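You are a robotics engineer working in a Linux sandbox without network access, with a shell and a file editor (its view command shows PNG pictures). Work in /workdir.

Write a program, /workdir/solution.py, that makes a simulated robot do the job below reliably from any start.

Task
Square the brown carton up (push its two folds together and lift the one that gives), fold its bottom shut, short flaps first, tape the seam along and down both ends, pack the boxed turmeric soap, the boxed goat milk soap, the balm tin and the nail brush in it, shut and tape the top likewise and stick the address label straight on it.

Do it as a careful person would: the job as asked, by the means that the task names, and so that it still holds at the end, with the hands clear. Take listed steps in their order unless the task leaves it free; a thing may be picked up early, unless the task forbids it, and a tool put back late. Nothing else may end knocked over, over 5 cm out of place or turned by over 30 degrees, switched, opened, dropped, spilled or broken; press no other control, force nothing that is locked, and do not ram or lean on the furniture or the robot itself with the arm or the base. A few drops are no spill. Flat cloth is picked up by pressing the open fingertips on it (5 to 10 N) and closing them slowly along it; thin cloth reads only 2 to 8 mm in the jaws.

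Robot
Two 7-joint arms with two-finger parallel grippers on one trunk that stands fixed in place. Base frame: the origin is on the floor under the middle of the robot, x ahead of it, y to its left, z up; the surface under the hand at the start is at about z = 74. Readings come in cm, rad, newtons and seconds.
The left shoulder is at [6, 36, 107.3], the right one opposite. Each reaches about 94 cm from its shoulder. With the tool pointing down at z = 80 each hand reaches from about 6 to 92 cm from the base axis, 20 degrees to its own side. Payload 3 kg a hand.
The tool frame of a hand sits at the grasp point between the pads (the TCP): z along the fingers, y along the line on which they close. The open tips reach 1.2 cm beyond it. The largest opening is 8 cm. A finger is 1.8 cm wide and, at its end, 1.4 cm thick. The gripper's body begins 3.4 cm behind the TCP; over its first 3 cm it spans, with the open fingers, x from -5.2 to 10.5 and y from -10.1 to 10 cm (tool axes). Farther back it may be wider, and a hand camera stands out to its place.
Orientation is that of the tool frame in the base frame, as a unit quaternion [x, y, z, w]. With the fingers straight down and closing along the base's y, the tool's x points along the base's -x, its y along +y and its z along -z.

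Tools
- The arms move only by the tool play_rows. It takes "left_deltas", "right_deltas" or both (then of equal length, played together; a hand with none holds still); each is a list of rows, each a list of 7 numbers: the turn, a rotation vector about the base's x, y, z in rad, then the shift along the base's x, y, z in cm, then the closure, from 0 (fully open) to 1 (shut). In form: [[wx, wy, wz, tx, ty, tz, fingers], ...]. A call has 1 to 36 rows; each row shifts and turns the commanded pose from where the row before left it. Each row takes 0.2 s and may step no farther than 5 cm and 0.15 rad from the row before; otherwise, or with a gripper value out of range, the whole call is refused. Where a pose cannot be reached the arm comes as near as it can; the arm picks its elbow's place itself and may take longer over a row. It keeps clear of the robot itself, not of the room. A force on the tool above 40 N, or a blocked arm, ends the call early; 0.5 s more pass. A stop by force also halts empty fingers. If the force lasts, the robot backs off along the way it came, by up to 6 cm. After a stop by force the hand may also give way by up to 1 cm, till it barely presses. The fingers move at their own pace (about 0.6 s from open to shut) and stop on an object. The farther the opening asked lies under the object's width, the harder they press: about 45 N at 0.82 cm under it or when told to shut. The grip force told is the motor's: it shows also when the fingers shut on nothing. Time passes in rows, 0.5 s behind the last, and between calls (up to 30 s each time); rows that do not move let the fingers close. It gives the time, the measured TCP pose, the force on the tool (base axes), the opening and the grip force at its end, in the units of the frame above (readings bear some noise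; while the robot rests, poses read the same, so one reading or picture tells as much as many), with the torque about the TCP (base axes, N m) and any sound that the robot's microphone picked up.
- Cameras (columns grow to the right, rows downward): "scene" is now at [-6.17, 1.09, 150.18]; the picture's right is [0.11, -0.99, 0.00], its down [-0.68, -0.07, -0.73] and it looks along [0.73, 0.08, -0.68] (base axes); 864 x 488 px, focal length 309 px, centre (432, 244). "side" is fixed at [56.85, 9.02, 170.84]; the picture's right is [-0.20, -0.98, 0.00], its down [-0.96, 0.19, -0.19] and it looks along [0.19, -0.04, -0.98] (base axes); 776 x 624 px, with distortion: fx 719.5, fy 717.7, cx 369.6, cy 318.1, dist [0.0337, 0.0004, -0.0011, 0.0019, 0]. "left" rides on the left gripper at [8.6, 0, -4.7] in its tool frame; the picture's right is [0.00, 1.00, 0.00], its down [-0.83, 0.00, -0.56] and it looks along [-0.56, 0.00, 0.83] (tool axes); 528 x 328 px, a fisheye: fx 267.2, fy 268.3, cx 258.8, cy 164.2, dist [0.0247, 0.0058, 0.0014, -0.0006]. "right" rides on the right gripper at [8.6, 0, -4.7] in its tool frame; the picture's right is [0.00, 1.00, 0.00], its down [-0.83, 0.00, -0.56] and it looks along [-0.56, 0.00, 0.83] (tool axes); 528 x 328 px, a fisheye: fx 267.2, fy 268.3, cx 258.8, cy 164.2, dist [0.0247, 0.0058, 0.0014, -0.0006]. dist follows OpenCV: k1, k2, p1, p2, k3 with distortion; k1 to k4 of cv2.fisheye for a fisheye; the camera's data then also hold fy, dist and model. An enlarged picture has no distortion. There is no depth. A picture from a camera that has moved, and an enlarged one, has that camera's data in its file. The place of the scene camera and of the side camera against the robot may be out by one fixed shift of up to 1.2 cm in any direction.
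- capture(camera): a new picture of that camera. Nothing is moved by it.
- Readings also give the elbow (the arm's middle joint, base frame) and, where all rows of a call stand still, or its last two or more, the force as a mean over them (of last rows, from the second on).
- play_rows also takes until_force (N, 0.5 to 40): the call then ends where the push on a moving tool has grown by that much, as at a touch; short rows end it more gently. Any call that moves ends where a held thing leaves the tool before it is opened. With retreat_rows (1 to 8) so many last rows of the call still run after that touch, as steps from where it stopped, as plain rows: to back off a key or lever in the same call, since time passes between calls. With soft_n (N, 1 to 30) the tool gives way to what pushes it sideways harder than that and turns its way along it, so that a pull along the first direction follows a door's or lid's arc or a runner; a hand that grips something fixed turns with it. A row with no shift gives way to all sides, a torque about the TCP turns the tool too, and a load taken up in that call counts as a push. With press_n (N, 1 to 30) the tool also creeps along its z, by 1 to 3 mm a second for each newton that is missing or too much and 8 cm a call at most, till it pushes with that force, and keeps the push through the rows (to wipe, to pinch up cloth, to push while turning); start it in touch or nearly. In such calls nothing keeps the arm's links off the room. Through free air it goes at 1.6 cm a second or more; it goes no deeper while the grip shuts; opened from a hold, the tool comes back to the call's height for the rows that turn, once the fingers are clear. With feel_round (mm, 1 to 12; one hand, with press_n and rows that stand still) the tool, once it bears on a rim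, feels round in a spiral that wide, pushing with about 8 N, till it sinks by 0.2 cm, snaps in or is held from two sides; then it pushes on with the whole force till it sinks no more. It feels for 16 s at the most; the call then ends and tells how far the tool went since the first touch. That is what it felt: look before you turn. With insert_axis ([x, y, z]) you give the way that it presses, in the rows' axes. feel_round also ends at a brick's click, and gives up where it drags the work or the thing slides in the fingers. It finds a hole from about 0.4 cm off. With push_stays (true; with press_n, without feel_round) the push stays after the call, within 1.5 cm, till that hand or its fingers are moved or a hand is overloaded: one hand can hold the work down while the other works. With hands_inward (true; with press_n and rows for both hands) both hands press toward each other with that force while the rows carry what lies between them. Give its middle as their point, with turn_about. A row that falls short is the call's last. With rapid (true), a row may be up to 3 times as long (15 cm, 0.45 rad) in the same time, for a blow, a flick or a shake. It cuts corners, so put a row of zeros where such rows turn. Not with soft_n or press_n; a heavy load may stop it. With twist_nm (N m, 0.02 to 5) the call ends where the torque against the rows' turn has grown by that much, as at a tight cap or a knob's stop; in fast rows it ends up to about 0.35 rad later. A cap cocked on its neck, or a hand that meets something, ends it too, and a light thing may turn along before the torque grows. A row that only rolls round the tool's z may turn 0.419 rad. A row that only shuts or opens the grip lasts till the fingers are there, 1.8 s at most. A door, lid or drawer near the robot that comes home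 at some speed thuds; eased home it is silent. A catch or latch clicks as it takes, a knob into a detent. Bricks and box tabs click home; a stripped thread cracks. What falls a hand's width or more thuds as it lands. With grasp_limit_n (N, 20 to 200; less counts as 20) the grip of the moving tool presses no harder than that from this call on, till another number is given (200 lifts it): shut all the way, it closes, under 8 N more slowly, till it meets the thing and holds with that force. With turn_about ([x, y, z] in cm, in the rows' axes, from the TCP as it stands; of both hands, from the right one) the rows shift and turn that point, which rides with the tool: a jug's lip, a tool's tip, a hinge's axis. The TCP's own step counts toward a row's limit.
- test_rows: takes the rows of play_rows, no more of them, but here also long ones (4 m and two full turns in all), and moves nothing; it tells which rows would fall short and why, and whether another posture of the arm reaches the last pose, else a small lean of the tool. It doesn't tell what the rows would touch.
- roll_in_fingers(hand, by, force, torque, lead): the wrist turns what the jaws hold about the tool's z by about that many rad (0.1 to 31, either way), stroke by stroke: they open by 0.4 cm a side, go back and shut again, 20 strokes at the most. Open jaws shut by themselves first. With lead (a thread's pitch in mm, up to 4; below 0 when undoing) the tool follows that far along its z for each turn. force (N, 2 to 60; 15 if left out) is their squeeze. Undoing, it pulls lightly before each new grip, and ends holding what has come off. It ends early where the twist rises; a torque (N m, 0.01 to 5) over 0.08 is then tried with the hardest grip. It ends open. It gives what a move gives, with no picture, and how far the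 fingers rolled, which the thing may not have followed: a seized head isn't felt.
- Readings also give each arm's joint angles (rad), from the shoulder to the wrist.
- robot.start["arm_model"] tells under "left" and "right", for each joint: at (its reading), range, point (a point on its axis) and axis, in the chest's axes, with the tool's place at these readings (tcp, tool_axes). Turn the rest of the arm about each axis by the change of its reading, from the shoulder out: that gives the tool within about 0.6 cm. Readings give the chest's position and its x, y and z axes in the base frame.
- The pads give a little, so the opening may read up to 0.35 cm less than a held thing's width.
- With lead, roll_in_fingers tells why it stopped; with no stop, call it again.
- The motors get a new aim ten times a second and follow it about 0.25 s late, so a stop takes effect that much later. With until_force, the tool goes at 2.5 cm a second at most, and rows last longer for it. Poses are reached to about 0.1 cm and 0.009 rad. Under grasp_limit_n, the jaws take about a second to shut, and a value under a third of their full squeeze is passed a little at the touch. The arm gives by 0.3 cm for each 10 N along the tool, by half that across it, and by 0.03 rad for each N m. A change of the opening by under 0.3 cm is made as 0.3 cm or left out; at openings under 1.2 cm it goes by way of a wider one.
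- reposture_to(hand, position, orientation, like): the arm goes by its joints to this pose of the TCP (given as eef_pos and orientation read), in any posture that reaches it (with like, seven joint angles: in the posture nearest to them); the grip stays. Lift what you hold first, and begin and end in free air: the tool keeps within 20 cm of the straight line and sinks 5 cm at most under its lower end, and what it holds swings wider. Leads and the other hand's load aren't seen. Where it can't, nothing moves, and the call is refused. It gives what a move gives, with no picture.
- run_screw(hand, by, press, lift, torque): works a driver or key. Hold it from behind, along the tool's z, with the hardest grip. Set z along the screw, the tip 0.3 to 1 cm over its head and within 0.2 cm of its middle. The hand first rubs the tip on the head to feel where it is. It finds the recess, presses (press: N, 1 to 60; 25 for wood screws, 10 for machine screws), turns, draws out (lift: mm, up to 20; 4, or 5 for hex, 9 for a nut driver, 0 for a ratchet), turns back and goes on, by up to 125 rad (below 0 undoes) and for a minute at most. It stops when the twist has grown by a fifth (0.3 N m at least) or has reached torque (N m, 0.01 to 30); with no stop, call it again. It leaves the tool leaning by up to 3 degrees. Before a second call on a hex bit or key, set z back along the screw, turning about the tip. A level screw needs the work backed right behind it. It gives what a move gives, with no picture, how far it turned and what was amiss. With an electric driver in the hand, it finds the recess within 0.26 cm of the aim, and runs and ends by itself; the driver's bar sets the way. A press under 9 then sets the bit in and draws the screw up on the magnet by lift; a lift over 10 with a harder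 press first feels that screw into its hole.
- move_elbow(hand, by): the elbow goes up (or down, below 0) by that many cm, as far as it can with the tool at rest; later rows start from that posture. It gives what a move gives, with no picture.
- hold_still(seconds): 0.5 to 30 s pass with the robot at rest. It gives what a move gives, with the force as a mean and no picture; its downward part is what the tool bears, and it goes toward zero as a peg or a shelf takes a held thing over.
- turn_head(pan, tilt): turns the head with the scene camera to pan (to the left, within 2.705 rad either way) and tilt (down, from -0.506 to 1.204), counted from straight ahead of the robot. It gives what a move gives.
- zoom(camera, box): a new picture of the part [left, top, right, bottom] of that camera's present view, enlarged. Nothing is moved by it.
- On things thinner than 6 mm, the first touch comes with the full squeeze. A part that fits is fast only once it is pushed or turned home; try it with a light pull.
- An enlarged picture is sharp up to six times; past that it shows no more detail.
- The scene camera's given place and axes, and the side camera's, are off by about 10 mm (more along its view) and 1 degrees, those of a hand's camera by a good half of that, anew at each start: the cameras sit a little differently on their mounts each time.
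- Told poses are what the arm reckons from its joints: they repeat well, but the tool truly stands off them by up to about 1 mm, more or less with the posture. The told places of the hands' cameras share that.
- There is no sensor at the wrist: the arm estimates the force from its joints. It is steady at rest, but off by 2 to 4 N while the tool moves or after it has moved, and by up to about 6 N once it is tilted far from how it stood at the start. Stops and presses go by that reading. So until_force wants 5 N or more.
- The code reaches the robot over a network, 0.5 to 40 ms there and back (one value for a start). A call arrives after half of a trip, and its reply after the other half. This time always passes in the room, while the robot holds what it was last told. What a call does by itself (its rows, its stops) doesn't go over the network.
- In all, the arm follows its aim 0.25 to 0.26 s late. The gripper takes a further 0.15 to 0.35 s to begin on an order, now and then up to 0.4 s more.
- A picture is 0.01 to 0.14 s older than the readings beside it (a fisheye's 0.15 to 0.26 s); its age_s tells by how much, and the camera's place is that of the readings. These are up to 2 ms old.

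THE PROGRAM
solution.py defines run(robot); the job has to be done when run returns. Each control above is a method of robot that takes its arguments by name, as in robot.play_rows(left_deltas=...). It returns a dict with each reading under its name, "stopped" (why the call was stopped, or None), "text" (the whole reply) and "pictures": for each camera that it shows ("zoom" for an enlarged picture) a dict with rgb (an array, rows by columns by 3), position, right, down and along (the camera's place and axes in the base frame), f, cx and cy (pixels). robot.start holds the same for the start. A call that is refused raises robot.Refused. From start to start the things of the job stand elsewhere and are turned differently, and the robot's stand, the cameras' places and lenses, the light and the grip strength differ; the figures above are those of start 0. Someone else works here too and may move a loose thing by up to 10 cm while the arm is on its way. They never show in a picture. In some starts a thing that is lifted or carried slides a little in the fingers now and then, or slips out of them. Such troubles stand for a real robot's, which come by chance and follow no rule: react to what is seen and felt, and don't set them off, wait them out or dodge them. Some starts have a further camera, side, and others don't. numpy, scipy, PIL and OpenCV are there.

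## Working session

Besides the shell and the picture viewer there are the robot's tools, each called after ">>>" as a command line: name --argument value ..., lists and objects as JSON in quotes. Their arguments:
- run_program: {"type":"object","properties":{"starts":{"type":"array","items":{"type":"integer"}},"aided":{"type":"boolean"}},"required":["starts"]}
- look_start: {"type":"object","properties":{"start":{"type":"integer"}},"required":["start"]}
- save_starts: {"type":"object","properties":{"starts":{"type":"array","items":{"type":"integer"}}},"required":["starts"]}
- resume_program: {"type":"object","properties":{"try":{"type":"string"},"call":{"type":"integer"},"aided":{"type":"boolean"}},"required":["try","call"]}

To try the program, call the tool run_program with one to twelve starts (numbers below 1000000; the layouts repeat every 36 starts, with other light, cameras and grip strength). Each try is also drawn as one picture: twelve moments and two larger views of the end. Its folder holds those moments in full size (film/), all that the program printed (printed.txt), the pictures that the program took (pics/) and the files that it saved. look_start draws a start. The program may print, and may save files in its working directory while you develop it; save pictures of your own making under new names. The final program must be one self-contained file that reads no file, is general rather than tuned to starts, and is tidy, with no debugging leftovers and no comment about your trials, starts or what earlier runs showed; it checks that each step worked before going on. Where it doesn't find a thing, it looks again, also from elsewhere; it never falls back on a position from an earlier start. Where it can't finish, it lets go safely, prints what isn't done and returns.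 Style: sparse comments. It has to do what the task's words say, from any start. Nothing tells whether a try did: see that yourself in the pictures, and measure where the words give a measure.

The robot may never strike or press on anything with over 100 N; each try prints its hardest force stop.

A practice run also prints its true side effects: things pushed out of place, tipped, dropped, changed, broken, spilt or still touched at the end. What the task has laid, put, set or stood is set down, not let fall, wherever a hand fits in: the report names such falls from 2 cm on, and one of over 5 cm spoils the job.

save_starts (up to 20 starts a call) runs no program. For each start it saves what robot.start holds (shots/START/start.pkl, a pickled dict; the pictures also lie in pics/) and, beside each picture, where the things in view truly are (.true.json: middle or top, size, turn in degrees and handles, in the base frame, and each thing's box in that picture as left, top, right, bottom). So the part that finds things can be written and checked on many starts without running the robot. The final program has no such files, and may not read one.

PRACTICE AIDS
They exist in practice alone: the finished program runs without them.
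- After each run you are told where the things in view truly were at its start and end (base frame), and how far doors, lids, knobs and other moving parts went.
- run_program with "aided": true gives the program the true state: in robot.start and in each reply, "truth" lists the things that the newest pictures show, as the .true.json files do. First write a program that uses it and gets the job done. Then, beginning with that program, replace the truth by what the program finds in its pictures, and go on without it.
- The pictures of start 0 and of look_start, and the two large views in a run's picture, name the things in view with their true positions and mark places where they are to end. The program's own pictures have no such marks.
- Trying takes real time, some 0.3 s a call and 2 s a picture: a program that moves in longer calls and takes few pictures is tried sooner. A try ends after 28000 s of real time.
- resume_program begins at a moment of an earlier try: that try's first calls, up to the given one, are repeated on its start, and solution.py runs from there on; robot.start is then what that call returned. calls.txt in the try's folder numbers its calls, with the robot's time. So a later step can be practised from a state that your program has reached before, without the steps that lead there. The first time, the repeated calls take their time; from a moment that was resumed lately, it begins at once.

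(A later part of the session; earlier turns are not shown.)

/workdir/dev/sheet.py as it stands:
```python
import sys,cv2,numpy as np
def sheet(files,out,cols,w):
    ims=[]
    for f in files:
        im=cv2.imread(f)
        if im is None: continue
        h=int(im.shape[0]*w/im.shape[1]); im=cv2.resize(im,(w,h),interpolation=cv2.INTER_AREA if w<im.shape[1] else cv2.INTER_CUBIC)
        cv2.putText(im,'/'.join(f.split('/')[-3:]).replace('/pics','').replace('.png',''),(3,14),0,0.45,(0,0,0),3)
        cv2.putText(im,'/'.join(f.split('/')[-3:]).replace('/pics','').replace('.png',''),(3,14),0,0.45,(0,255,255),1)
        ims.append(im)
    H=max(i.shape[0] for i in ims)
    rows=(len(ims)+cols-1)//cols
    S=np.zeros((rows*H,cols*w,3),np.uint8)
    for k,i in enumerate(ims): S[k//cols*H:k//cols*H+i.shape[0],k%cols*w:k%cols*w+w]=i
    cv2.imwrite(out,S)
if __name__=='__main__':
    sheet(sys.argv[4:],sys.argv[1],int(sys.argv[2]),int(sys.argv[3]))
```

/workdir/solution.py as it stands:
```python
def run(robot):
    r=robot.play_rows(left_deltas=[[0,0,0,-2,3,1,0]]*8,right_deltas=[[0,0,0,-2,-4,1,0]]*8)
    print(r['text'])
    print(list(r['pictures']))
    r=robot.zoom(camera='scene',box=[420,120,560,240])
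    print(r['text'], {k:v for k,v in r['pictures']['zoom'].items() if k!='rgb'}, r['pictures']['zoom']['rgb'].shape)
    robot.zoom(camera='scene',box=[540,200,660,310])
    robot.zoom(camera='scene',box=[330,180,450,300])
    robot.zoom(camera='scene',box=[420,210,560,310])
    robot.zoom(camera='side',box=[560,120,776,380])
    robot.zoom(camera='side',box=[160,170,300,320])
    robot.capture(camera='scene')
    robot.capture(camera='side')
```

View /workdir/runs/003_start0/film.png

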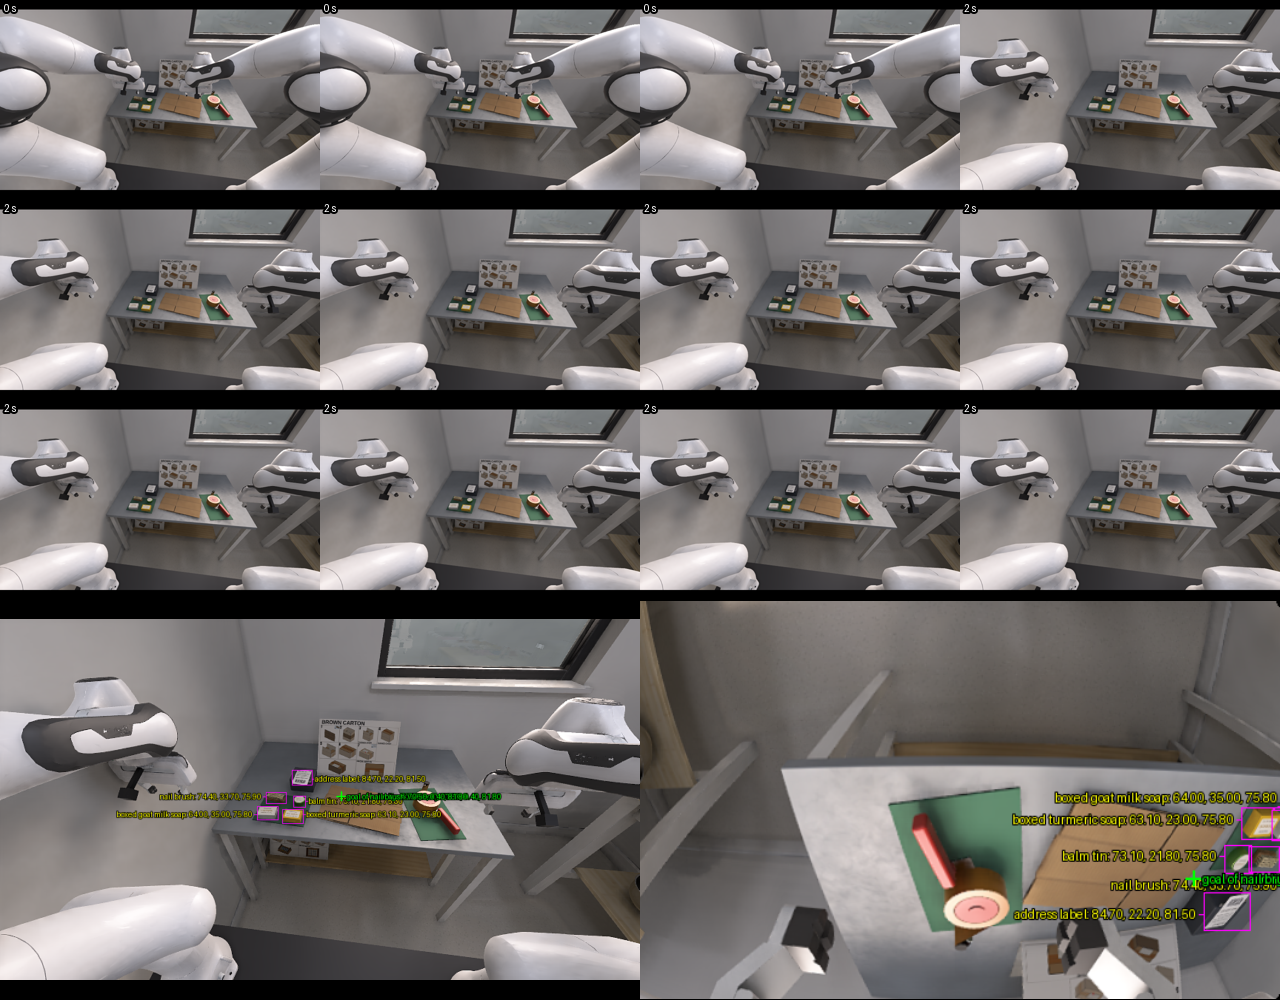

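View /workdir/runs/003_start0/pics/002_zoom.png

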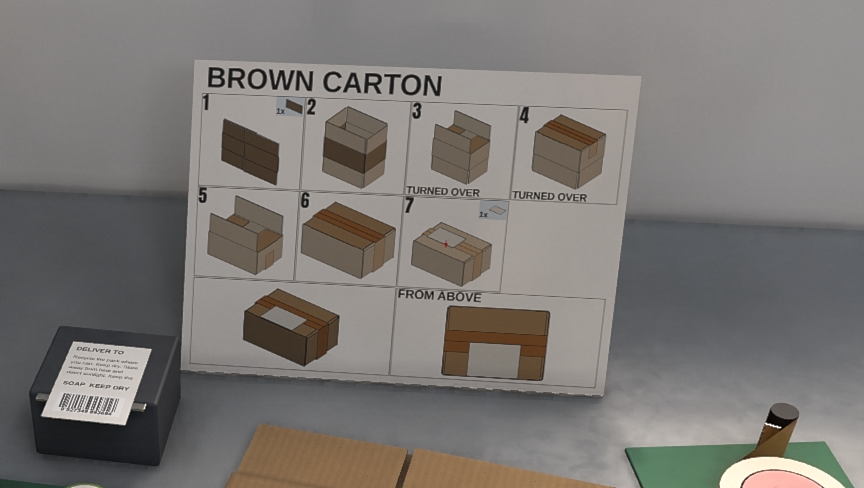

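View /workdir/runs/003_start0/pics/006_zoom.png

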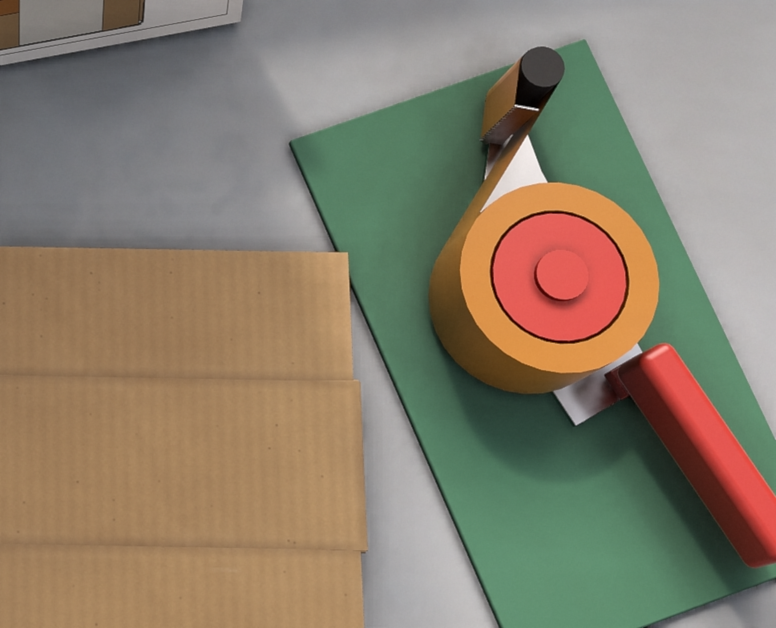

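View /workdir/runs/003_start0/pics/003_zoom.png

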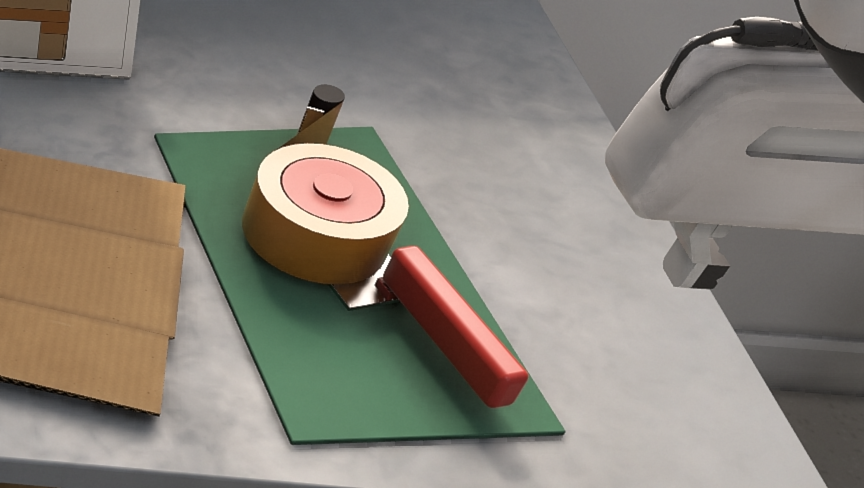

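View /workdir/runs/003_start0/pics/004_zoom.png

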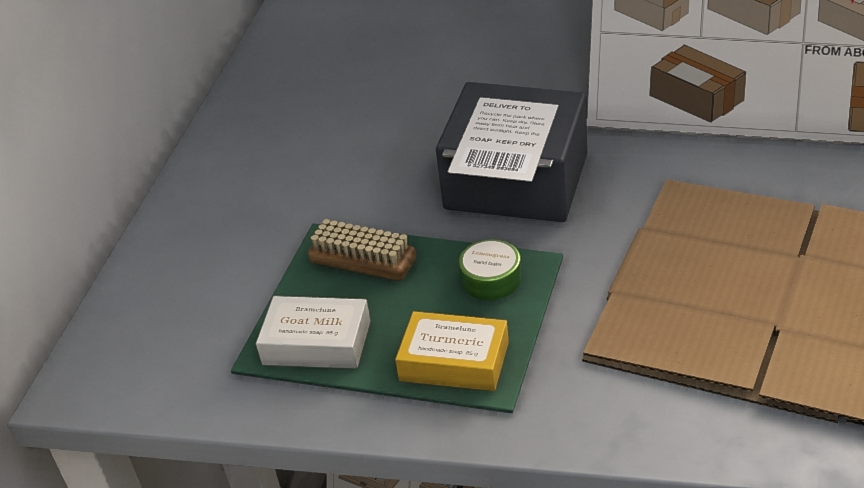

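```bash
cd /workdir; cat > dev/lib0.py <<'E'
import numpy as np, os, sys, pickle
from scipy.spatial.transform import Rotation as Rot, Slerp
np.set_printoptions(precision=2, suppress=True, linewidth=160)
A=lambda *a: np.array(a,float)
def unit(v):
    v=np.asarray(v,float); return v/np.linalg.norm(v)
def rot(axis,deg): return Rot.from_rotvec(unit(axis)*np.radians(deg)).as_matrix()
X,Y,Z=np.eye(3)
DOWN=np.diag([-1.,1,-1])
def frame(z,y=None,x=None):
    z=unit(z)
    if y is not None:
        y=unit(np.asarray(y)-z*(z@y)); return np.column_stack([np.cross(y,z),y,z])
    x=unit(np.asarray(x)-z*(z@x)); return np.column_stack([x,np.cross(z,x),z])
SIDES=('left','right')
class Bot:
    def __init__(s,robot):
        s.r=robot; s.last=robot.start; s.p={}; s.R={}; s.g={}
        for h in SIDES:
            s.sync(h); s.g[h]=0.0 if s.last[h+'_width']>7.9 else (1.0 if s.last[h+'_gripper_force']>5 else 1-s.last[h+'_width']/8)
    def sync(s,h):
        s.p[h]=np.array(s.last[h+'_eef_pos']); s.R[h]=Rot.from_quat(s.last[h+'_orientation']).as_matrix()
    def pos(s,h): return np.array(s.last[h+'_eef_pos'])
    def force(s,h): return np.array(s.last[h+'_force'])
    def seg(s,p0,R0,p1,R1,v,w):
        rv=Rot.from_matrix(R1@R0.T).as_rotvec()
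        return max(1,int(np.ceil(max(np.linalg.norm(p1-p0)/v,np.linalg.norm(rv)/w))))
    def go(s,left=None,right=None,v=3.0,w=0.12,**kw):
        """each hand: list of (p,R,g) waypoints or a single one"""
        W={h:([x] if isinstance(x,tuple) else x) for h,x in (('left',left),('right',right)) if x is not None}
        n=max(len(x) for x in W.values())
        cur={h:(s.p[h],s.R[h],s.g[h]) for h in W}
        P={h:[] for h in W}
        for i in range(n):
            nx={}
            for h in W:
                t=W[h][min(i,len(W[h])-1)]; t=tuple(t)+(None,)*(3-len(t))
                nx[h]=tuple(cur[h][k] if t[k] is None else t[k] for k in range(3))
            m=max(s.seg(cur[h][0],cur[h][1],np.asarray(nx[h][0],float),nx[h][1],v,w) for h in W)
            for h in W:
                rv=Rot.from_matrix(nx[h][1]@cur[h][1].T).as_rotvec()
                for k in range(1,m+1):
                    P[h].append((cur[h][0]+(np.asarray(nx[h][0],float)-cur[h][0])*k/m,Rot.from_rotvec(rv*k/m).as_matrix()@cur[h][1],nx[h][2]))
                cur[h]=(np.asarray(nx[h][0],float),nx[h][1],nx[h][2])
        return s.play(P,**kw)
    def play(s,P,**kw):
        N=len(next(iter(P.values())))
        for a in range(0,N,36):
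            args={}
            for h in P:
                rows=[]; p,R=s.p[h],s.R[h]
                for q,Q,g in P[h][a:a+36]:
                    rows.append([float(x) for x in (*Rot.from_matrix(Q@R.T).as_rotvec(),*(q-p),g)]); p,R=q,Q
                args[h+'_deltas']=rows; s.p[h],s.R[h],s.g[h]=p,R,g
            s.last=s.r.play_rows(**args,**kw)
            extra=[l for l in s.last['text'].split('\n') if not l.startswith(('t:','left_','right_','chest','head','left joints','right joints','stops so'))]
            if extra: print('   >>',' | '.join(extra))
            if s.last['stopped'] or any(k in kw for k in ('soft_n','press_n')):
                for h in P: s.sync(h)
            if s.last['stopped']: return False
        return True
    def show(s,tag=''):
        print(tag,'t',s.last['t'],*[f"| {h[0]} {s.pos(h)} err {s.pos(h)-s.p[h]} F {s.force(h)} w {s.last[h+'_width']} " for h in SIDES])
    def zoom(s,cam,box): 
        r=s.r.zoom(camera=cam,box=[int(b) for b in box]); s.tr=r.get('truth'); return r['pictures']['zoom']
    def cap(s,cam):
        r=s.r.capture(camera=cam); s.tr=r.get('truth'); return r['pictures'][cam]
    def aim(s,target,along,dist,up=None):
        """tool pose whose camera looks along 'along' at target"""
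        a=unit(along); d=unit((X if up is None else up)-a*(a@(X if up is None else up))); r=np.cross(d,a)
        Rc=np.column_stack([r,d,a]); Rt=np.column_stack([A(0,1,0),A(-.827,0,-.562),A(-.562,0,.827)])
        R=Rc@Rt.T; R=Rot.from_matrix(R).as_matrix()
        return (np.asarray(target)-a*dist-R@A(8.6,0,-4.7),R)
E
cat > dev/e.py <<'E'
def run(robot):
    print(os.getcwd(), os.listdir('.'), os.path.exists('/workdir/dev'), sys.version)
    b=Bot(robot)
    print(robot.start['truth'] if 'truth' in robot.start else None)
    head=A(86,-36,77.4)
    b.go(left=(A(45,38,105),DOWN),right=(A(55,-30,108),DOWN))
    for al,up in ((A(0,0,-1),X),(A(0.1,-0.7,-.7),X),(A(0,0.7,-.7),X),(A(0.7,0,-.7),X)):
        b.go(right=b.aim(head,al,24,up)); b.show()
        b.zoom('right',[259-85,164-55,259+85,164+55])
    b.go(right=b.aim(A(74,-39,77.4),-Z,42)); b.show()
    b.zoom('right',[259-185,164-120,259+185,164+120])
    print([t for t in b.tr if 'tape' in t['name']])
    b.go(right=(A(50,-40,108),DOWN))
    lab=A(82,22,81.5)
    for al,up in ((A(0.9,0,-.5),X),(A(0.3,0.7,-.5),X)):
        b.go(left=b.aim(lab,al,26,up)); b.show()
        b.zoom('left',[259-95,164-60,259+95,164+60])
    print([t for t in b.tr if 'label' in t['name']])
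    b.go(left=b.aim(A(100,-8,90),A(1,-.3,-.35),42,X)); b.show()
    b.zoom('left',[259-185,164-125,259+185,164+125])
    open('out.txt','w').write('hi')
E
cat dev/lib0.py dev/e.py > solution.py
```

```text
(no output)
```

>>> run_program --starts '[0]' --aided true

```text
start 0: the program ran to its end; ended at 28 s after 18 calls; force stops 0; side effects: none; picture: runs/004_start0/film.png
truly, at the start (base frame, cm): boxed turmeric soap middle [63.1, 23.0, 75.8], turned -92.0 degrees; brown carton inside top [70.5, 0.4, 81.8], turned -102.0 degrees; boxed goat milk soap middle [64.0, 35.0, 75.8], turned -87.0 degrees; balm tin middle [73.1, 21.8, 75.8], turned -94.0 degrees; nail brush middle [74.4, 33.7, 75.9], turned -100.0 degrees; address label middle [84.7, 22.2, 81.5], turned -94.0 degrees; brown carton back bottom flap middle [63.0, -13.3, 75.1], turned to 0.0 degrees (shut 90.0, open 0.0); brown carton right bottom flap middle [62.7, -16.8, 74.4], turned to -0.0 degrees (shut 90.0, open 0.0); brown carton back wall middle [71.5, -15.1, 75.1], turned to 178.0 degrees (shut 90.0, open 0.0); brown carton front bottom flap middle [66.2, 1.3, 74.2], turned to 0.0 degrees (shut 90.0, open 0.0); brown carton left bottom flap middle [67.3, 4.7, 74.8], turned to 0.0 degrees (shut 90.0, open 0.0); goods mat middle [68.8, 28.6, 74.2], turned -94.0 degrees; brown carton back top flap middle [79.9, -16.9, 75.1], turned to 0.0 degrees (shut 90.0, open 0.0); brown carton left wall middle [75.3, 3.0, 74.8], turned to 2.0 degrees (shut 90.0, open 0.0); brown carton front top flap middle [83.0, -2.2, 74.2], turned to 0.0 degrees (shut 90.0, open 0.0); red tape gun middle [73.5, -39.4, 77.4], turned 19.0 degrees
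truly, at the end (base frame, cm): boxed turmeric soap middle [63.1, 23.0, 75.8], turned -92.0 degrees; brown carton inside top [70.5, 0.4, 81.8], turned -102.0 degrees; boxed goat milk soap middle [64.0, 35.0, 75.8], turned -87.0 degrees; balm tin middle [73.1, 21.8, 75.8], turned -94.0 degrees; nail brush middle [74.4, 33.7, 75.9], turned -100.0 degrees; address label middle [84.7, 22.2, 81.5], turned -94.0 degrees; brown carton left bottom flap middle [67.3, 4.7, 74.8], turned to 0.0 degrees (shut 90.0, open 0.0); brown carton left wall middle [75.3, 3.0, 74.8], turned to 2.0 degrees (shut 90.0, open 0.0); brown carton front bottom flap middle [66.2, 1.3, 74.2], turned to 0.0 degrees (shut 90.0, open 0.0); brown carton left top flap middle [83.4, 1.3, 74.8], turned to 0.0 degrees (shut 90.0, open 0.0); brown carton front top flap middle [83.0, -2.2, 74.2], turned to 0.0 degrees (shut 90.0, open 0.0); label feeder middle [87.3, 22.0, 77.7], turned -94.0 degrees; goods mat middle [68.8, 28.6, 74.2], turned -94.0 degrees; brown carton back bottom flap middle [63.0, -13.3, 75.1], turned to 0.0 degrees (shut 90.0, open 0.0); brown carton back wall middle [71.5, -15.1, 75.1], turned to 178.0 degrees (shut 90.0, open 0.0); brown carton right bottom flap middle [62.7, -16.8, 74.4], turned to -0.0 degrees (shut 90.0, open 0.0)
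truly, parts that move: brown carton back bottom flap turns from 90 (shut) to 0 (open) degrees: 0 at the start, 0 to 0 on the way, 0 at the end; brown carton right bottom flap turns from 90 (shut) to 0 (open) degrees: -0 at the start, -0 to -0 on the way, -0 at the end; brown carton back wall turns from 90 (shut) to 0 (open) degrees: 178 at the start, 178 to 178 on the way, 178 at the end; brown carton front bottom flap turns from 90 (shut) to 0 (open) degrees: 0 at the start, 0 to 0 on the way, 0 at the end; brown carton left bottom flap turns from 90 (shut) to 0 (open) degrees: 0 at the start, 0 to 0 on the way, 0 at the end; brown carton back top flap turns from 90 (shut) to 0 (open) degrees: 0 at the start, 0 to 0 on the way, 0 at the end; brown carton left wall turns from 90 (shut) to 0 (open) degrees: 2 at the start, 2 to 2 on the way, 2 at the end; brown carton front top flap turns from 90 (shut) to 0 (open) degrees: 0 at the start, 0 to 0 on the way, 0 at the end
 'yaw': 19.0, 'tilt': 0, 'foot_top_z': [74.5, 80.3], 'handles': [[65.2, -44.0, 77.4]]}]
   >> right hand out of reach, approached as far as the arm can: row 9 (row 9: the arm is stretched; short by 0.6 cm and 0.017 rad)
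 t 4.7 | l [ 44.99  38.02 104.98] err [-0.01  0.02 -0.02] F [ 0.  -0.9  2. ] w 8.0  | r [ 77.25 -33.73  98.33] err [-13.22   2.27   5.65] F [ 0.4 -0.9 -0.5] w 8.0 
   >> right hand out of reach, approached as far as the arm can: row 7 (row 7: the arm is stretched; short by 1.5 cm and 0.105 rad)
 t 6.8 | l [ 44.95  38.07 104.98] err [-0.05  0.07 -0.02] F [ 0.2 -1.3  4.8] w 8.0  | r [ 75.78 -24.19  94.73] err [-13.13   0.74   6.26] F [ 2.  -0.1 -1.3] w 8.0 
   >> right hand out of reach, approached as far as the arm can: row 11 (row 11: the arm is stretched; short by 0.7 cm and 0.052 rad)
 t 10.4 | l [ 45.    38.06 104.99] err [ 0.    0.06 -0.01] F [-1.3 -1.6  2.2] w 8.0  | r [ 76.89 -40.56  94.5 ] err [-13.58   6.24   6.3 ] F [-1.  -2.6 -0.3] w 8.0 
 t 13.2 | l [ 44.98  38.02 105.01] err [-0.02  0.02  0.01] F [ 0.1 -1.1  2.8] w 8.0  | r [ 64.81 -29.86  97.7 ] err [-13.55   6.14   6.33] F [ 1.  -0.3 -2.2] w 8.0 
 t 15.9 | l [ 44.96  38.03 105.02] err [-0.04  0.03  0.02] F [ 0.1 -1.7  3.4] w 8.0  | r [ 64.86 -32.96 117.05] err [-13.61   6.04   6.37] F [-1.3 -2.  -1. ] w 8.0 
[{'name': 'red tape gun', 'centre': [73.5, -39.4, 77.4], 'size': [30.7, 12.5, 5.8], 'yaw': 19.0, 'tilt': 0, 'foot_top_z': [74.5, 80.3], 'handles': [[65.2, -44.0, 77.4]]}, {'name': 'tape mat', 'centre': [74.0, -38.7, 74.2], 'size': [19.0, 33.0, 0.5], 'yaw': -81.0, 'tilt': 0, 'foot_top_z': [74.0, 74.5]}]
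 t 21.1 | l [69.08 22.09 93.82] err [0.01 0.09 0.02] F [-0.4 -1.3  5.3] w 8.0  | r [ 36.34 -33.92 114.34] err [-13.66   6.08   6.34] F [ 0.1  1.7 -0.4] w 8.0 
   >> left hand out of reach, approached as far as the arm can: row 7 (row 7: the arm is stretched; short by 0.5 cm and 0.035 rad)
 t 23.1 | l [76.78 12.22 92.43] err [-3.75  4.69  0.59] F [-0.7  2.   2.2] w 8.0  | r [ 36.38 -33.95 114.31] err [-13.62   6.05   6.31] F [-0.8  0.2 -0.2] w 8.0 
[{'name': 'address label', 'centre': [84.7, 22.2, 81.5], 'size': [7.6, 11.4, 0.0], 'yaw': -94.0, 'tilt': 0, 'foot_top_z': [81.4, 81.6]}, {'name': 'label feeder', 'centre': [87.3, 22.0, 77.7], 'size': [12.0, 11.8, 7.5], 'yaw': -94.0, 'tilt': 0, 'foot_top_z': [74.0, 81.5]}]
 t 27.6 | l [ 67.85   8.39 104.3 ] err [-3.8   4.68  0.64] F [-1.3  1.2  5.5] w 8.0  | r [ 36.39 -33.93 114.32] err [-13.61   6.07   6.32] F [0.3 1.4 0. ] w 8.0
```

```bash
cd /workdir; head -c 1500 runs/004_start0/printed.txt; ls runs/004_start0 . ; python3 dev/sheet.py dev/s.png 3 640 runs/004_start0/pics/*zoom.png
```

```text
/workdir/runs/004_start0 ['.link', 'solution.py', 'printed.txt', 'pics'] True 3.13.15 (main, Aug  5 2026, 12:25:43) [GCC 15.3.0]
[{'name': 'boxed turmeric soap', 'centre': [63.1, 23.0, 75.8], 'size': [8.0, 5.6, 2.6], 'yaw': -92.0, 'tilt': 0, 'foot_top_z': [74.5, 77.1]}, {'name': 'brown carton inside', 'top': [70.5, 0.4, 81.8], 'size': [20.8, 13.8], 'yaw': -102.0}, {'name': 'boxed goat milk soap', 'centre': [64.0, 35.0, 75.8], 'size': [8.0, 5.6, 2.6], 'yaw': -87.0, 'tilt': 0, 'foot_top_z': [74.5, 77.1]}, {'name': 'balm tin', 'centre': [73.1, 21.8, 75.8], 'size': [5.4, 5.4, 2.6], 'yaw': -94.0, 'tilt': 0, 'foot_top_z': [74.5, 77.1]}, {'name': 'nail brush', 'centre': [74.4, 33.7, 75.9], 'size': [9.2, 3.6, 2.9], 'yaw': -100.0, 'tilt': 0,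 'foot_top_z': [74.5, 77.4]}, {'name': 'address label', 'centre': [84.7, 22.2, 81.5], 'size': [7.6, 11.4, 0.0], 'yaw': -94.0, 'tilt': 0, 'foot_top_z': [81.4, 81.6]}, {'name': 'brown carton back bottom flap', 'centre': [63.0, -13.3, 75.1], 'handles': [[59.4, -16.2, 75.1]], 'moves': 'turns', 'axis': [-0.21, -0.98, 0.0], 'pivot': [66.8, -14.1, 75.1], 'now': 0.0, 'shut_open': [90.0, 0.0]}, {'name': 'brown carton right bottom flap', 'centre': [62.7, -16.8, 74.4], 'handles': [[60.3, -13.9, 74.4]], 'moves': 'turns', 'axis': [0.21, 0.98, -0.03], 'pivot': [66.4, -17.6, 74.4], 'now': -0.0, 'shut_open': [90.0, 0.0]}, {'name': 'brown carton back wall', 'centre': [71.5, -15.1, 75.1], 'moves': 'turns', 'axis': [-0.98, 0.21, 0.0], 'pivot': [69.2, -25.9, 74.9], 'n.:
dev
pics
runs
shots
solution.py
start0

runs/004_start0:
calls.txt
film
film.png
out.txt
pics
printed.txt
solution.py
```

View /workdir/dev/s.png

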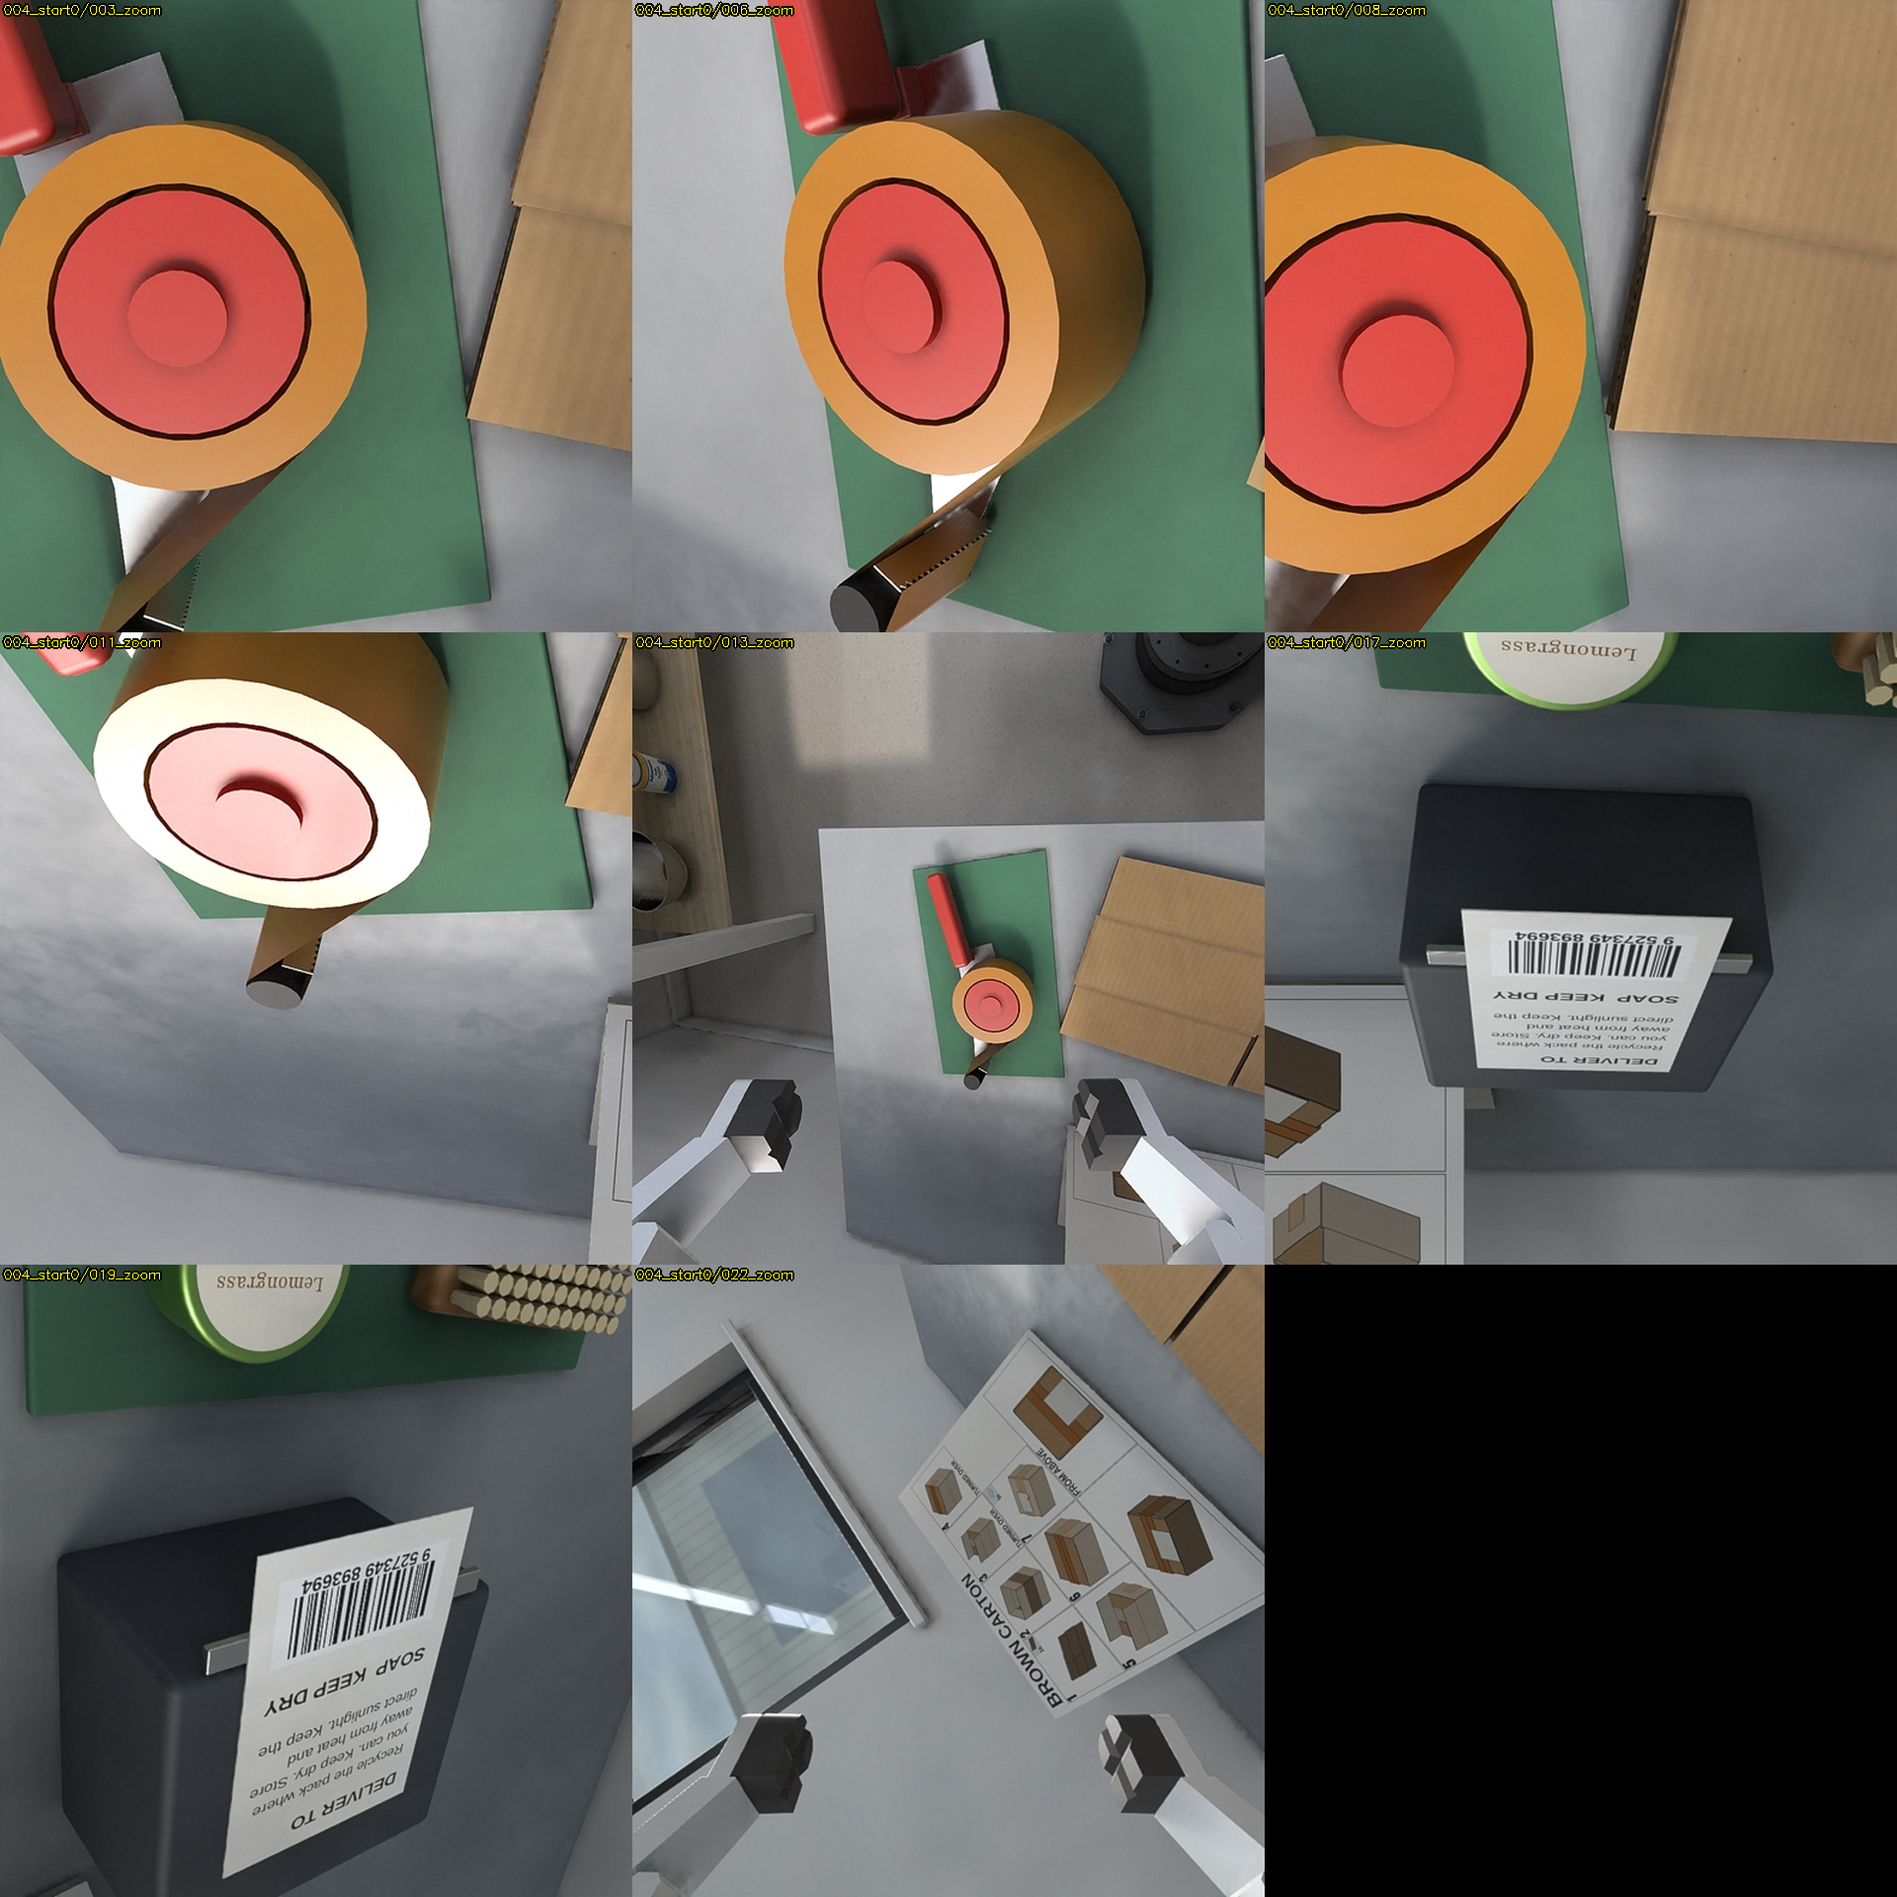

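```bash
cd /workdir; cat runs/004_start0/calls.txt | tr '\n' ';'; cat runs/004_start0/pics/013_zoom.json; python3 -c "
import cv2,glob
for f in sorted(glob.glob('runs/004_start0/pics/*.png'))+glob.glob('runs/004_start0/film/0[01]*'): print(f,cv2.imread(f).shape)"; sed -n 3,6p runs/004_start0/printed.txt | cut -c1-400; which gcc cc g++; python3 -c "import matplotlib; print(matplotlib.__version__)"; pip list 2>/dev/null | head -40; lscpu | grep -i "model name"
```

```text
1 2.1 s play_rows;2 4.7 s play_rows;3 4.7 s zoom;4 6.8 s play_rows;5 6.8 s zoom;6 10.4 s play_rows;7 10.4 s zoom;8 13.2 s play_rows;9 13.2 s zoom;10 15.9 s play_rows;11 15.9 s zoom;12 18.4 s play_rows;13 21.1 s play_rows;14 21.1 s zoom;15 23.1 s play_rows;16 23.1 s zoom;17 27.6 s play_rows;18 27.6 s zoom;{"position": [58.55, -30.93, 124.24], "right": [-0.0073, 0.9584, -0.2855], "down": [0.9722, 0.0735, 0.2221], "along": [0.2338, -0.276, -0.9323], "f": 299.7, "cx": 263.4, "cy": 264.1, "age_s": 0.217}runs/004_start0/pics/000_left.png (328, 528, 3)
runs/004_start0/pics/000_right.png (328, 528, 3)
runs/004_start0/pics/000_scene.png (488, 864, 3)
runs/004_start0/pics/000_side.png (624, 776, 3)
runs/004_start0/pics/003_zoom.png (528, 528, 3)
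runs/004_start0/pics/006_zoom.png (528, 528, 3)
runs/004_start0/pics/008_zoom.png (528, 528, 3)
runs/004_start0/pics/011_zoom.png (528, 528, 3)
runs/004_start0/pics/013_zoom.png (528, 528, 3)
runs/004_start0/pics/017_zoom.png (528, 528, 3)
runs/004_start0/pics/019_zoom.png (528, 528, 3)
runs/004_start0/pics/022_zoom.png (528, 528, 3)
runs/004_start0/film/01_0s.png (400, 640, 3)
runs/004_start0/film/00_0s.png (400, 640, 3)
   >> right hand out of reach, approached as far as the arm can: row 9 (row 9: the arm is stretched; short by 0.6 cm and 0.017 rad)
 t 4.7 | l [ 44.99  38.02 104.98] err [-0.01  0.02 -0.02] F [ 0.  -0.9  2. ] w 8.0  | r [ 77.25 -33.73  98.33] err [-13.22   2.27   5.65] F [ 0.4 -0.9 -0.5] w 8.0 
   >> right hand out of reach, approached as far as the arm can: row 7 (row 7: the arm is stretched; short by 1.5 cm and 0.105 rad)
 t 6.8 | l [ 44.95  38.07 104.98] err [-0.05  0.07 -0.02] F [ 0.2 -1.3  4.8] w 8.0  | r [ 75.78 -24.19  94.73] err [-13.13   0.74   6.26] F [ 2.  -0.1 -1.3] w 8.0 which: no gcc in (/usr/local/sbin:/usr/local/bin:/usr/sbin:/usr/bin:/sbin:/bin)
which: no cc in (/usr/local/sbin:/usr/local/bin:/usr/sbin:/usr/bin:/sbin:/bin)
which: no g++ in (/usr/local/sbin:/usr/local/bin:/usr/sbin:/usr/bin:/sbin:/bin)
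Traceback (most recent call last):
  File "<string>", line 1, in <module>
    import matplotlib; print(matplotlib.__version__)
    ^^^^^^^^^^^^^^^^^
ModuleNotFoundError: No module named 'matplotlib'
bash: lscpu: command not found
```

```bash
cd /workdir; cat > dev/kin.py <<'E'
import numpy as np, pickle
from scipy.spatial.transform import Rotation as Rot
def rv2m(v):
    t=np.sqrt(v@v)
    if t<1e-12: return np.eye(3)
    k=v/t; K=np.array([[0,-k[2],k[1]],[k[2],0,-k[0]],[-k[1],k[0],0]])
    return np.eye(3)+np.sin(t)*K+(1-np.cos(t))*K@K
def m2rv(R):
    v=np.array([R[2,1]-R[1,2],R[0,2]-R[2,0],R[1,0]-R[0,1]])/2; s=np.sqrt(v@v); c=(np.trace(R)-1)/2
    if s<1e-6: return v if c>0 else Rot.from_matrix(R).as_rotvec()
    return v/s*np.arctan2(s,c)
class Arm:
    def __init__(s,m,chest=(0,0,107.3)):
        s.at=np.array(m['at']); s.lim=np.array(m['range']); s.pt=np.array(m['point'])+chest
        s.ax=np.array(m['axis']); s.ax/=np.linalg.norm(s.ax,axis=1)[:,None]
        s.tcp=np.array(m['tcp'])+chest; s.R0=Rot.from_matrix(np.array(m['tool_axes']).T).as_matrix()
    def fk(s,q):
        R=np.eye(3); t=np.zeros(3); P=np.zeros((7,3)); Ax=np.zeros((7,3))
        for i in range(7):
            P[i]=R@s.pt[i]+t; Ax[i]=R@s.ax[i]
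            Q=rv2m(s.ax[i]*(q[i]-s.at[i])); t=R@(s.pt[i]-Q@s.pt[i])+t; R=R@Q
        return R@s.tcp+t,R@s.R0,P,Ax
    def ik(s,p,R,q,n=60,null=0.0,pref=None):
        q=np.array(q,float); mid=s.lim.mean(1); half=(s.lim[:,1]-s.lim[:,0])/2
        for it in range(n):
            t,Q,P,Ax=s.fk(q)
            e=np.r_[(p-t)/30,m2rv(R@Q.T)]
            J=np.vstack([np.cross(Ax,t-P).T/30,Ax.T])
            en=np.linalg.norm(e)
            if en<3e-4 and (null==0 or it>n*0.6): break
            Ji=J.T@np.linalg.inv(J@J.T+(1e-3+0.02*min(en,1)**2)*np.eye(6))
            dq=Ji@e
            if null and it<n*0.6:
                u=(q-mid)/half; g=-u**5*2 if pref is None else pref-q
                dq+=null*(g-Ji@(J@g))
            dq*=min(1,0.4/max(np.abs(dq).max(),1e-9))
            q=np.clip(q+dq,s.lim[:,0],s.lim[:,1])
        t,Q,P,Ax=s.fk(q)
        return q,np.linalg.norm(p-t)+30*np.linalg.norm(m2rv(R@Q.T))
    def margin(s,q):
        m=np.minimum(q-s.lim[:,0],s.lim[:,1]-q); m[3]=min(q[3]-0.467,s.lim[3,1]-q[3]); return m
def arms(st=None):
    if st is None: st=pickle.load(open('/workdir/shots/0/start.pkl','rb'))
    return {h:Arm(st['arm_model'][h]) for h in ('left','right')}
E
cat > dev/rec.py <<'E'
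import pickle as _pk, os as _os
class _Rec:
    """dev only: logs replies; on a resume, replays the logged ones first"""
    def __init__(s,robot,log=None,n=0):
        s._r=robot; s.Refused=robot.Refused; s._old=[]; s._n=n; s._k=0; s._f=open('log.pkl','wb'); s.start=robot.start; s._warned=False
        if log:
            f=open(log,'rb')
            while True:
                try: s._old.append(_pk.load(f))
                except EOFError: break
            s.start=s._old.pop(0)
        _pk.dump(s.start,s._f)
    @property
    def replaying(s): return s._k<s._n
    def __getattr__(s,name):
        def call(**kw):
            if s._k<s._n:
                nm,okw,r=s._old.pop(0)
                assert nm==name,('replay differs',s._k+1,nm,name)
                if not s._warned and not _same(okw,kw): _print('!! replay args differ at call',s._k+1,name); s._warned=True
            else:
                try: r=getattr(s._r,name)(**kw)
                except s.Refused as e: r=('refused',str(e))
            s._k+=1
            _pk.dump((name,kw,r),s._f); s._f.flush()
            if isinstance(r,tuple): raise s.Refused(r[1])
            return r
        return call
def _same(a,b):
    if set(a)!=set(b): return False
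    for k in a:
        try:
            if np.shape(a[k])!=np.shape(b[k]) or not np.allclose(a[k],b[k],atol=2e-2): return False
        except TypeError:
            if a[k]!=b[k]: return False
    return True
_print=print
_REC=[None]
def print(*a,**k):
    r=_REC[0]
    if r is not None and r.replaying: return
    _print(f'[{r._k if r else 0}]',*a,**k,flush=True)
def _wrap(fn,log,n):
    def run(robot):
        _REC[0]=_Rec(robot,log,n); fn(_REC[0])
    return run
E
cat > dev/mk.sh <<'E'
#!/bin/bash
# usage: mk.sh files... [@try call]
cd /workdir; F=(); LOG=None; N=0
while [ $# -gt 0 ]; do case $1 in @*) LOG="'/workdir/runs/${1:1}/log.pkl'"; N=$2; shift;; *) F+=($1);; esac; shift; done
cat "${F[@]}" dev/rec.py > solution.py; echo "run=_wrap(run,$LOG,$N)" >> solution.py; python3 -m py_compile solution.py; rm -rf __pycache__
E
chmod +x dev/mk.sh
python3 - <<'E'
import re
s=open('/workdir/dev/lib0.py').read()
s=s.replace("""            if s.last['stopped'] or any(k in kw for k in ('soft_n','press_n')):
                for h in P: s.sync(h)
            if s.last['stopped']: return False""","""            bad=s.last['stopped'] or 'out of reach' in s.last['text']
            if bad or any(k in kw for k in ('soft_n','press_n')):
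                for h in P: s.sync(h)
            if bad: return False""")
s=s.replace("""w {s.last[h+'_width']} " for h in SIDES])""","""w {s.last[h+'_width']} " for h in hs])
    def q(s,h): return np.array(s.last[h+'_joint angles'])
    def truth(s,cam='side',key='carton'):
        s.cap(cam)
        for t in sorted(s.tr or [],key=lambda t:t['name']):
            if key in t['name']: print('    ',t['name'].replace('brown carton','C'),*[f'{k} {t[k]}' for k in ('centre','top','yaw','tilt','now') if k in t])
    def repo(s,h,p,R,like=None):
        kw={} if like is None else {'like':[float(x) for x in like]}
        s.last=s.r.reposture_to(hand=h,position=[float(x) for x in p],orientation=[float(x) for x in Rot.from_matrix(R).as_quat()],**kw); s.sync(h)
    def look(s,cam,target,half):
        c=s.r.start['pictures'][cam]; d=np.asarray(target)-c['position']; z=d@c['along']
        u=c['cx']+c['f']*(d@c['right'])/z; v=c['cy']+c['f']*(d@c['down'])/z; r=c['f']*half/z
        H,W=c['rgb'].shape[:2]; k=H/W
        return s.zoom(cam,[max(0,u-r),max(0,v-r*k),min(W,u+r),min(H,v+r*k)])""").replace("def show(s,tag=''):","def show(s,tag='',hs=SIDES):")
open('/workdir/dev/lib0.py','w').write(s)
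E
cat > dev/e.py <<'E'
def run(robot):
    b=Bot(robot)
    b.go(left=(A(45,38,105),DOWN),right=(A(55,-30,105),DOWN))
    P=A(57,2,105)
    R=frame(Y,y=X)
    b.go(right=(P,frame(Y,y=Z))); b.show(); print(b.q('right'))
    b.look('side',P-8*Y,18); b.look('scene',P-8*Y,22)
    b.go(right=(P,R)); b.show(); print(b.q('right'))
    b.look('side',P-8*Y,18); b.look('scene',P-8*Y,22)
    b.go(right=(P,R,1.0)); b.go(right=(P,R,1.0)); b.go(right=(P,R,1.0))
    b.look('side',P-1*Y,6)
    b.go(right=(P,frame(Y,y=Z))); b.look('side',P-1*Y,6)
    b.go(right=(A(60,-40,100),DOWN,0.0)); b.show()
E
dev/mk.sh dev/lib0.py dev/e.py
```

```text
(no output)
```

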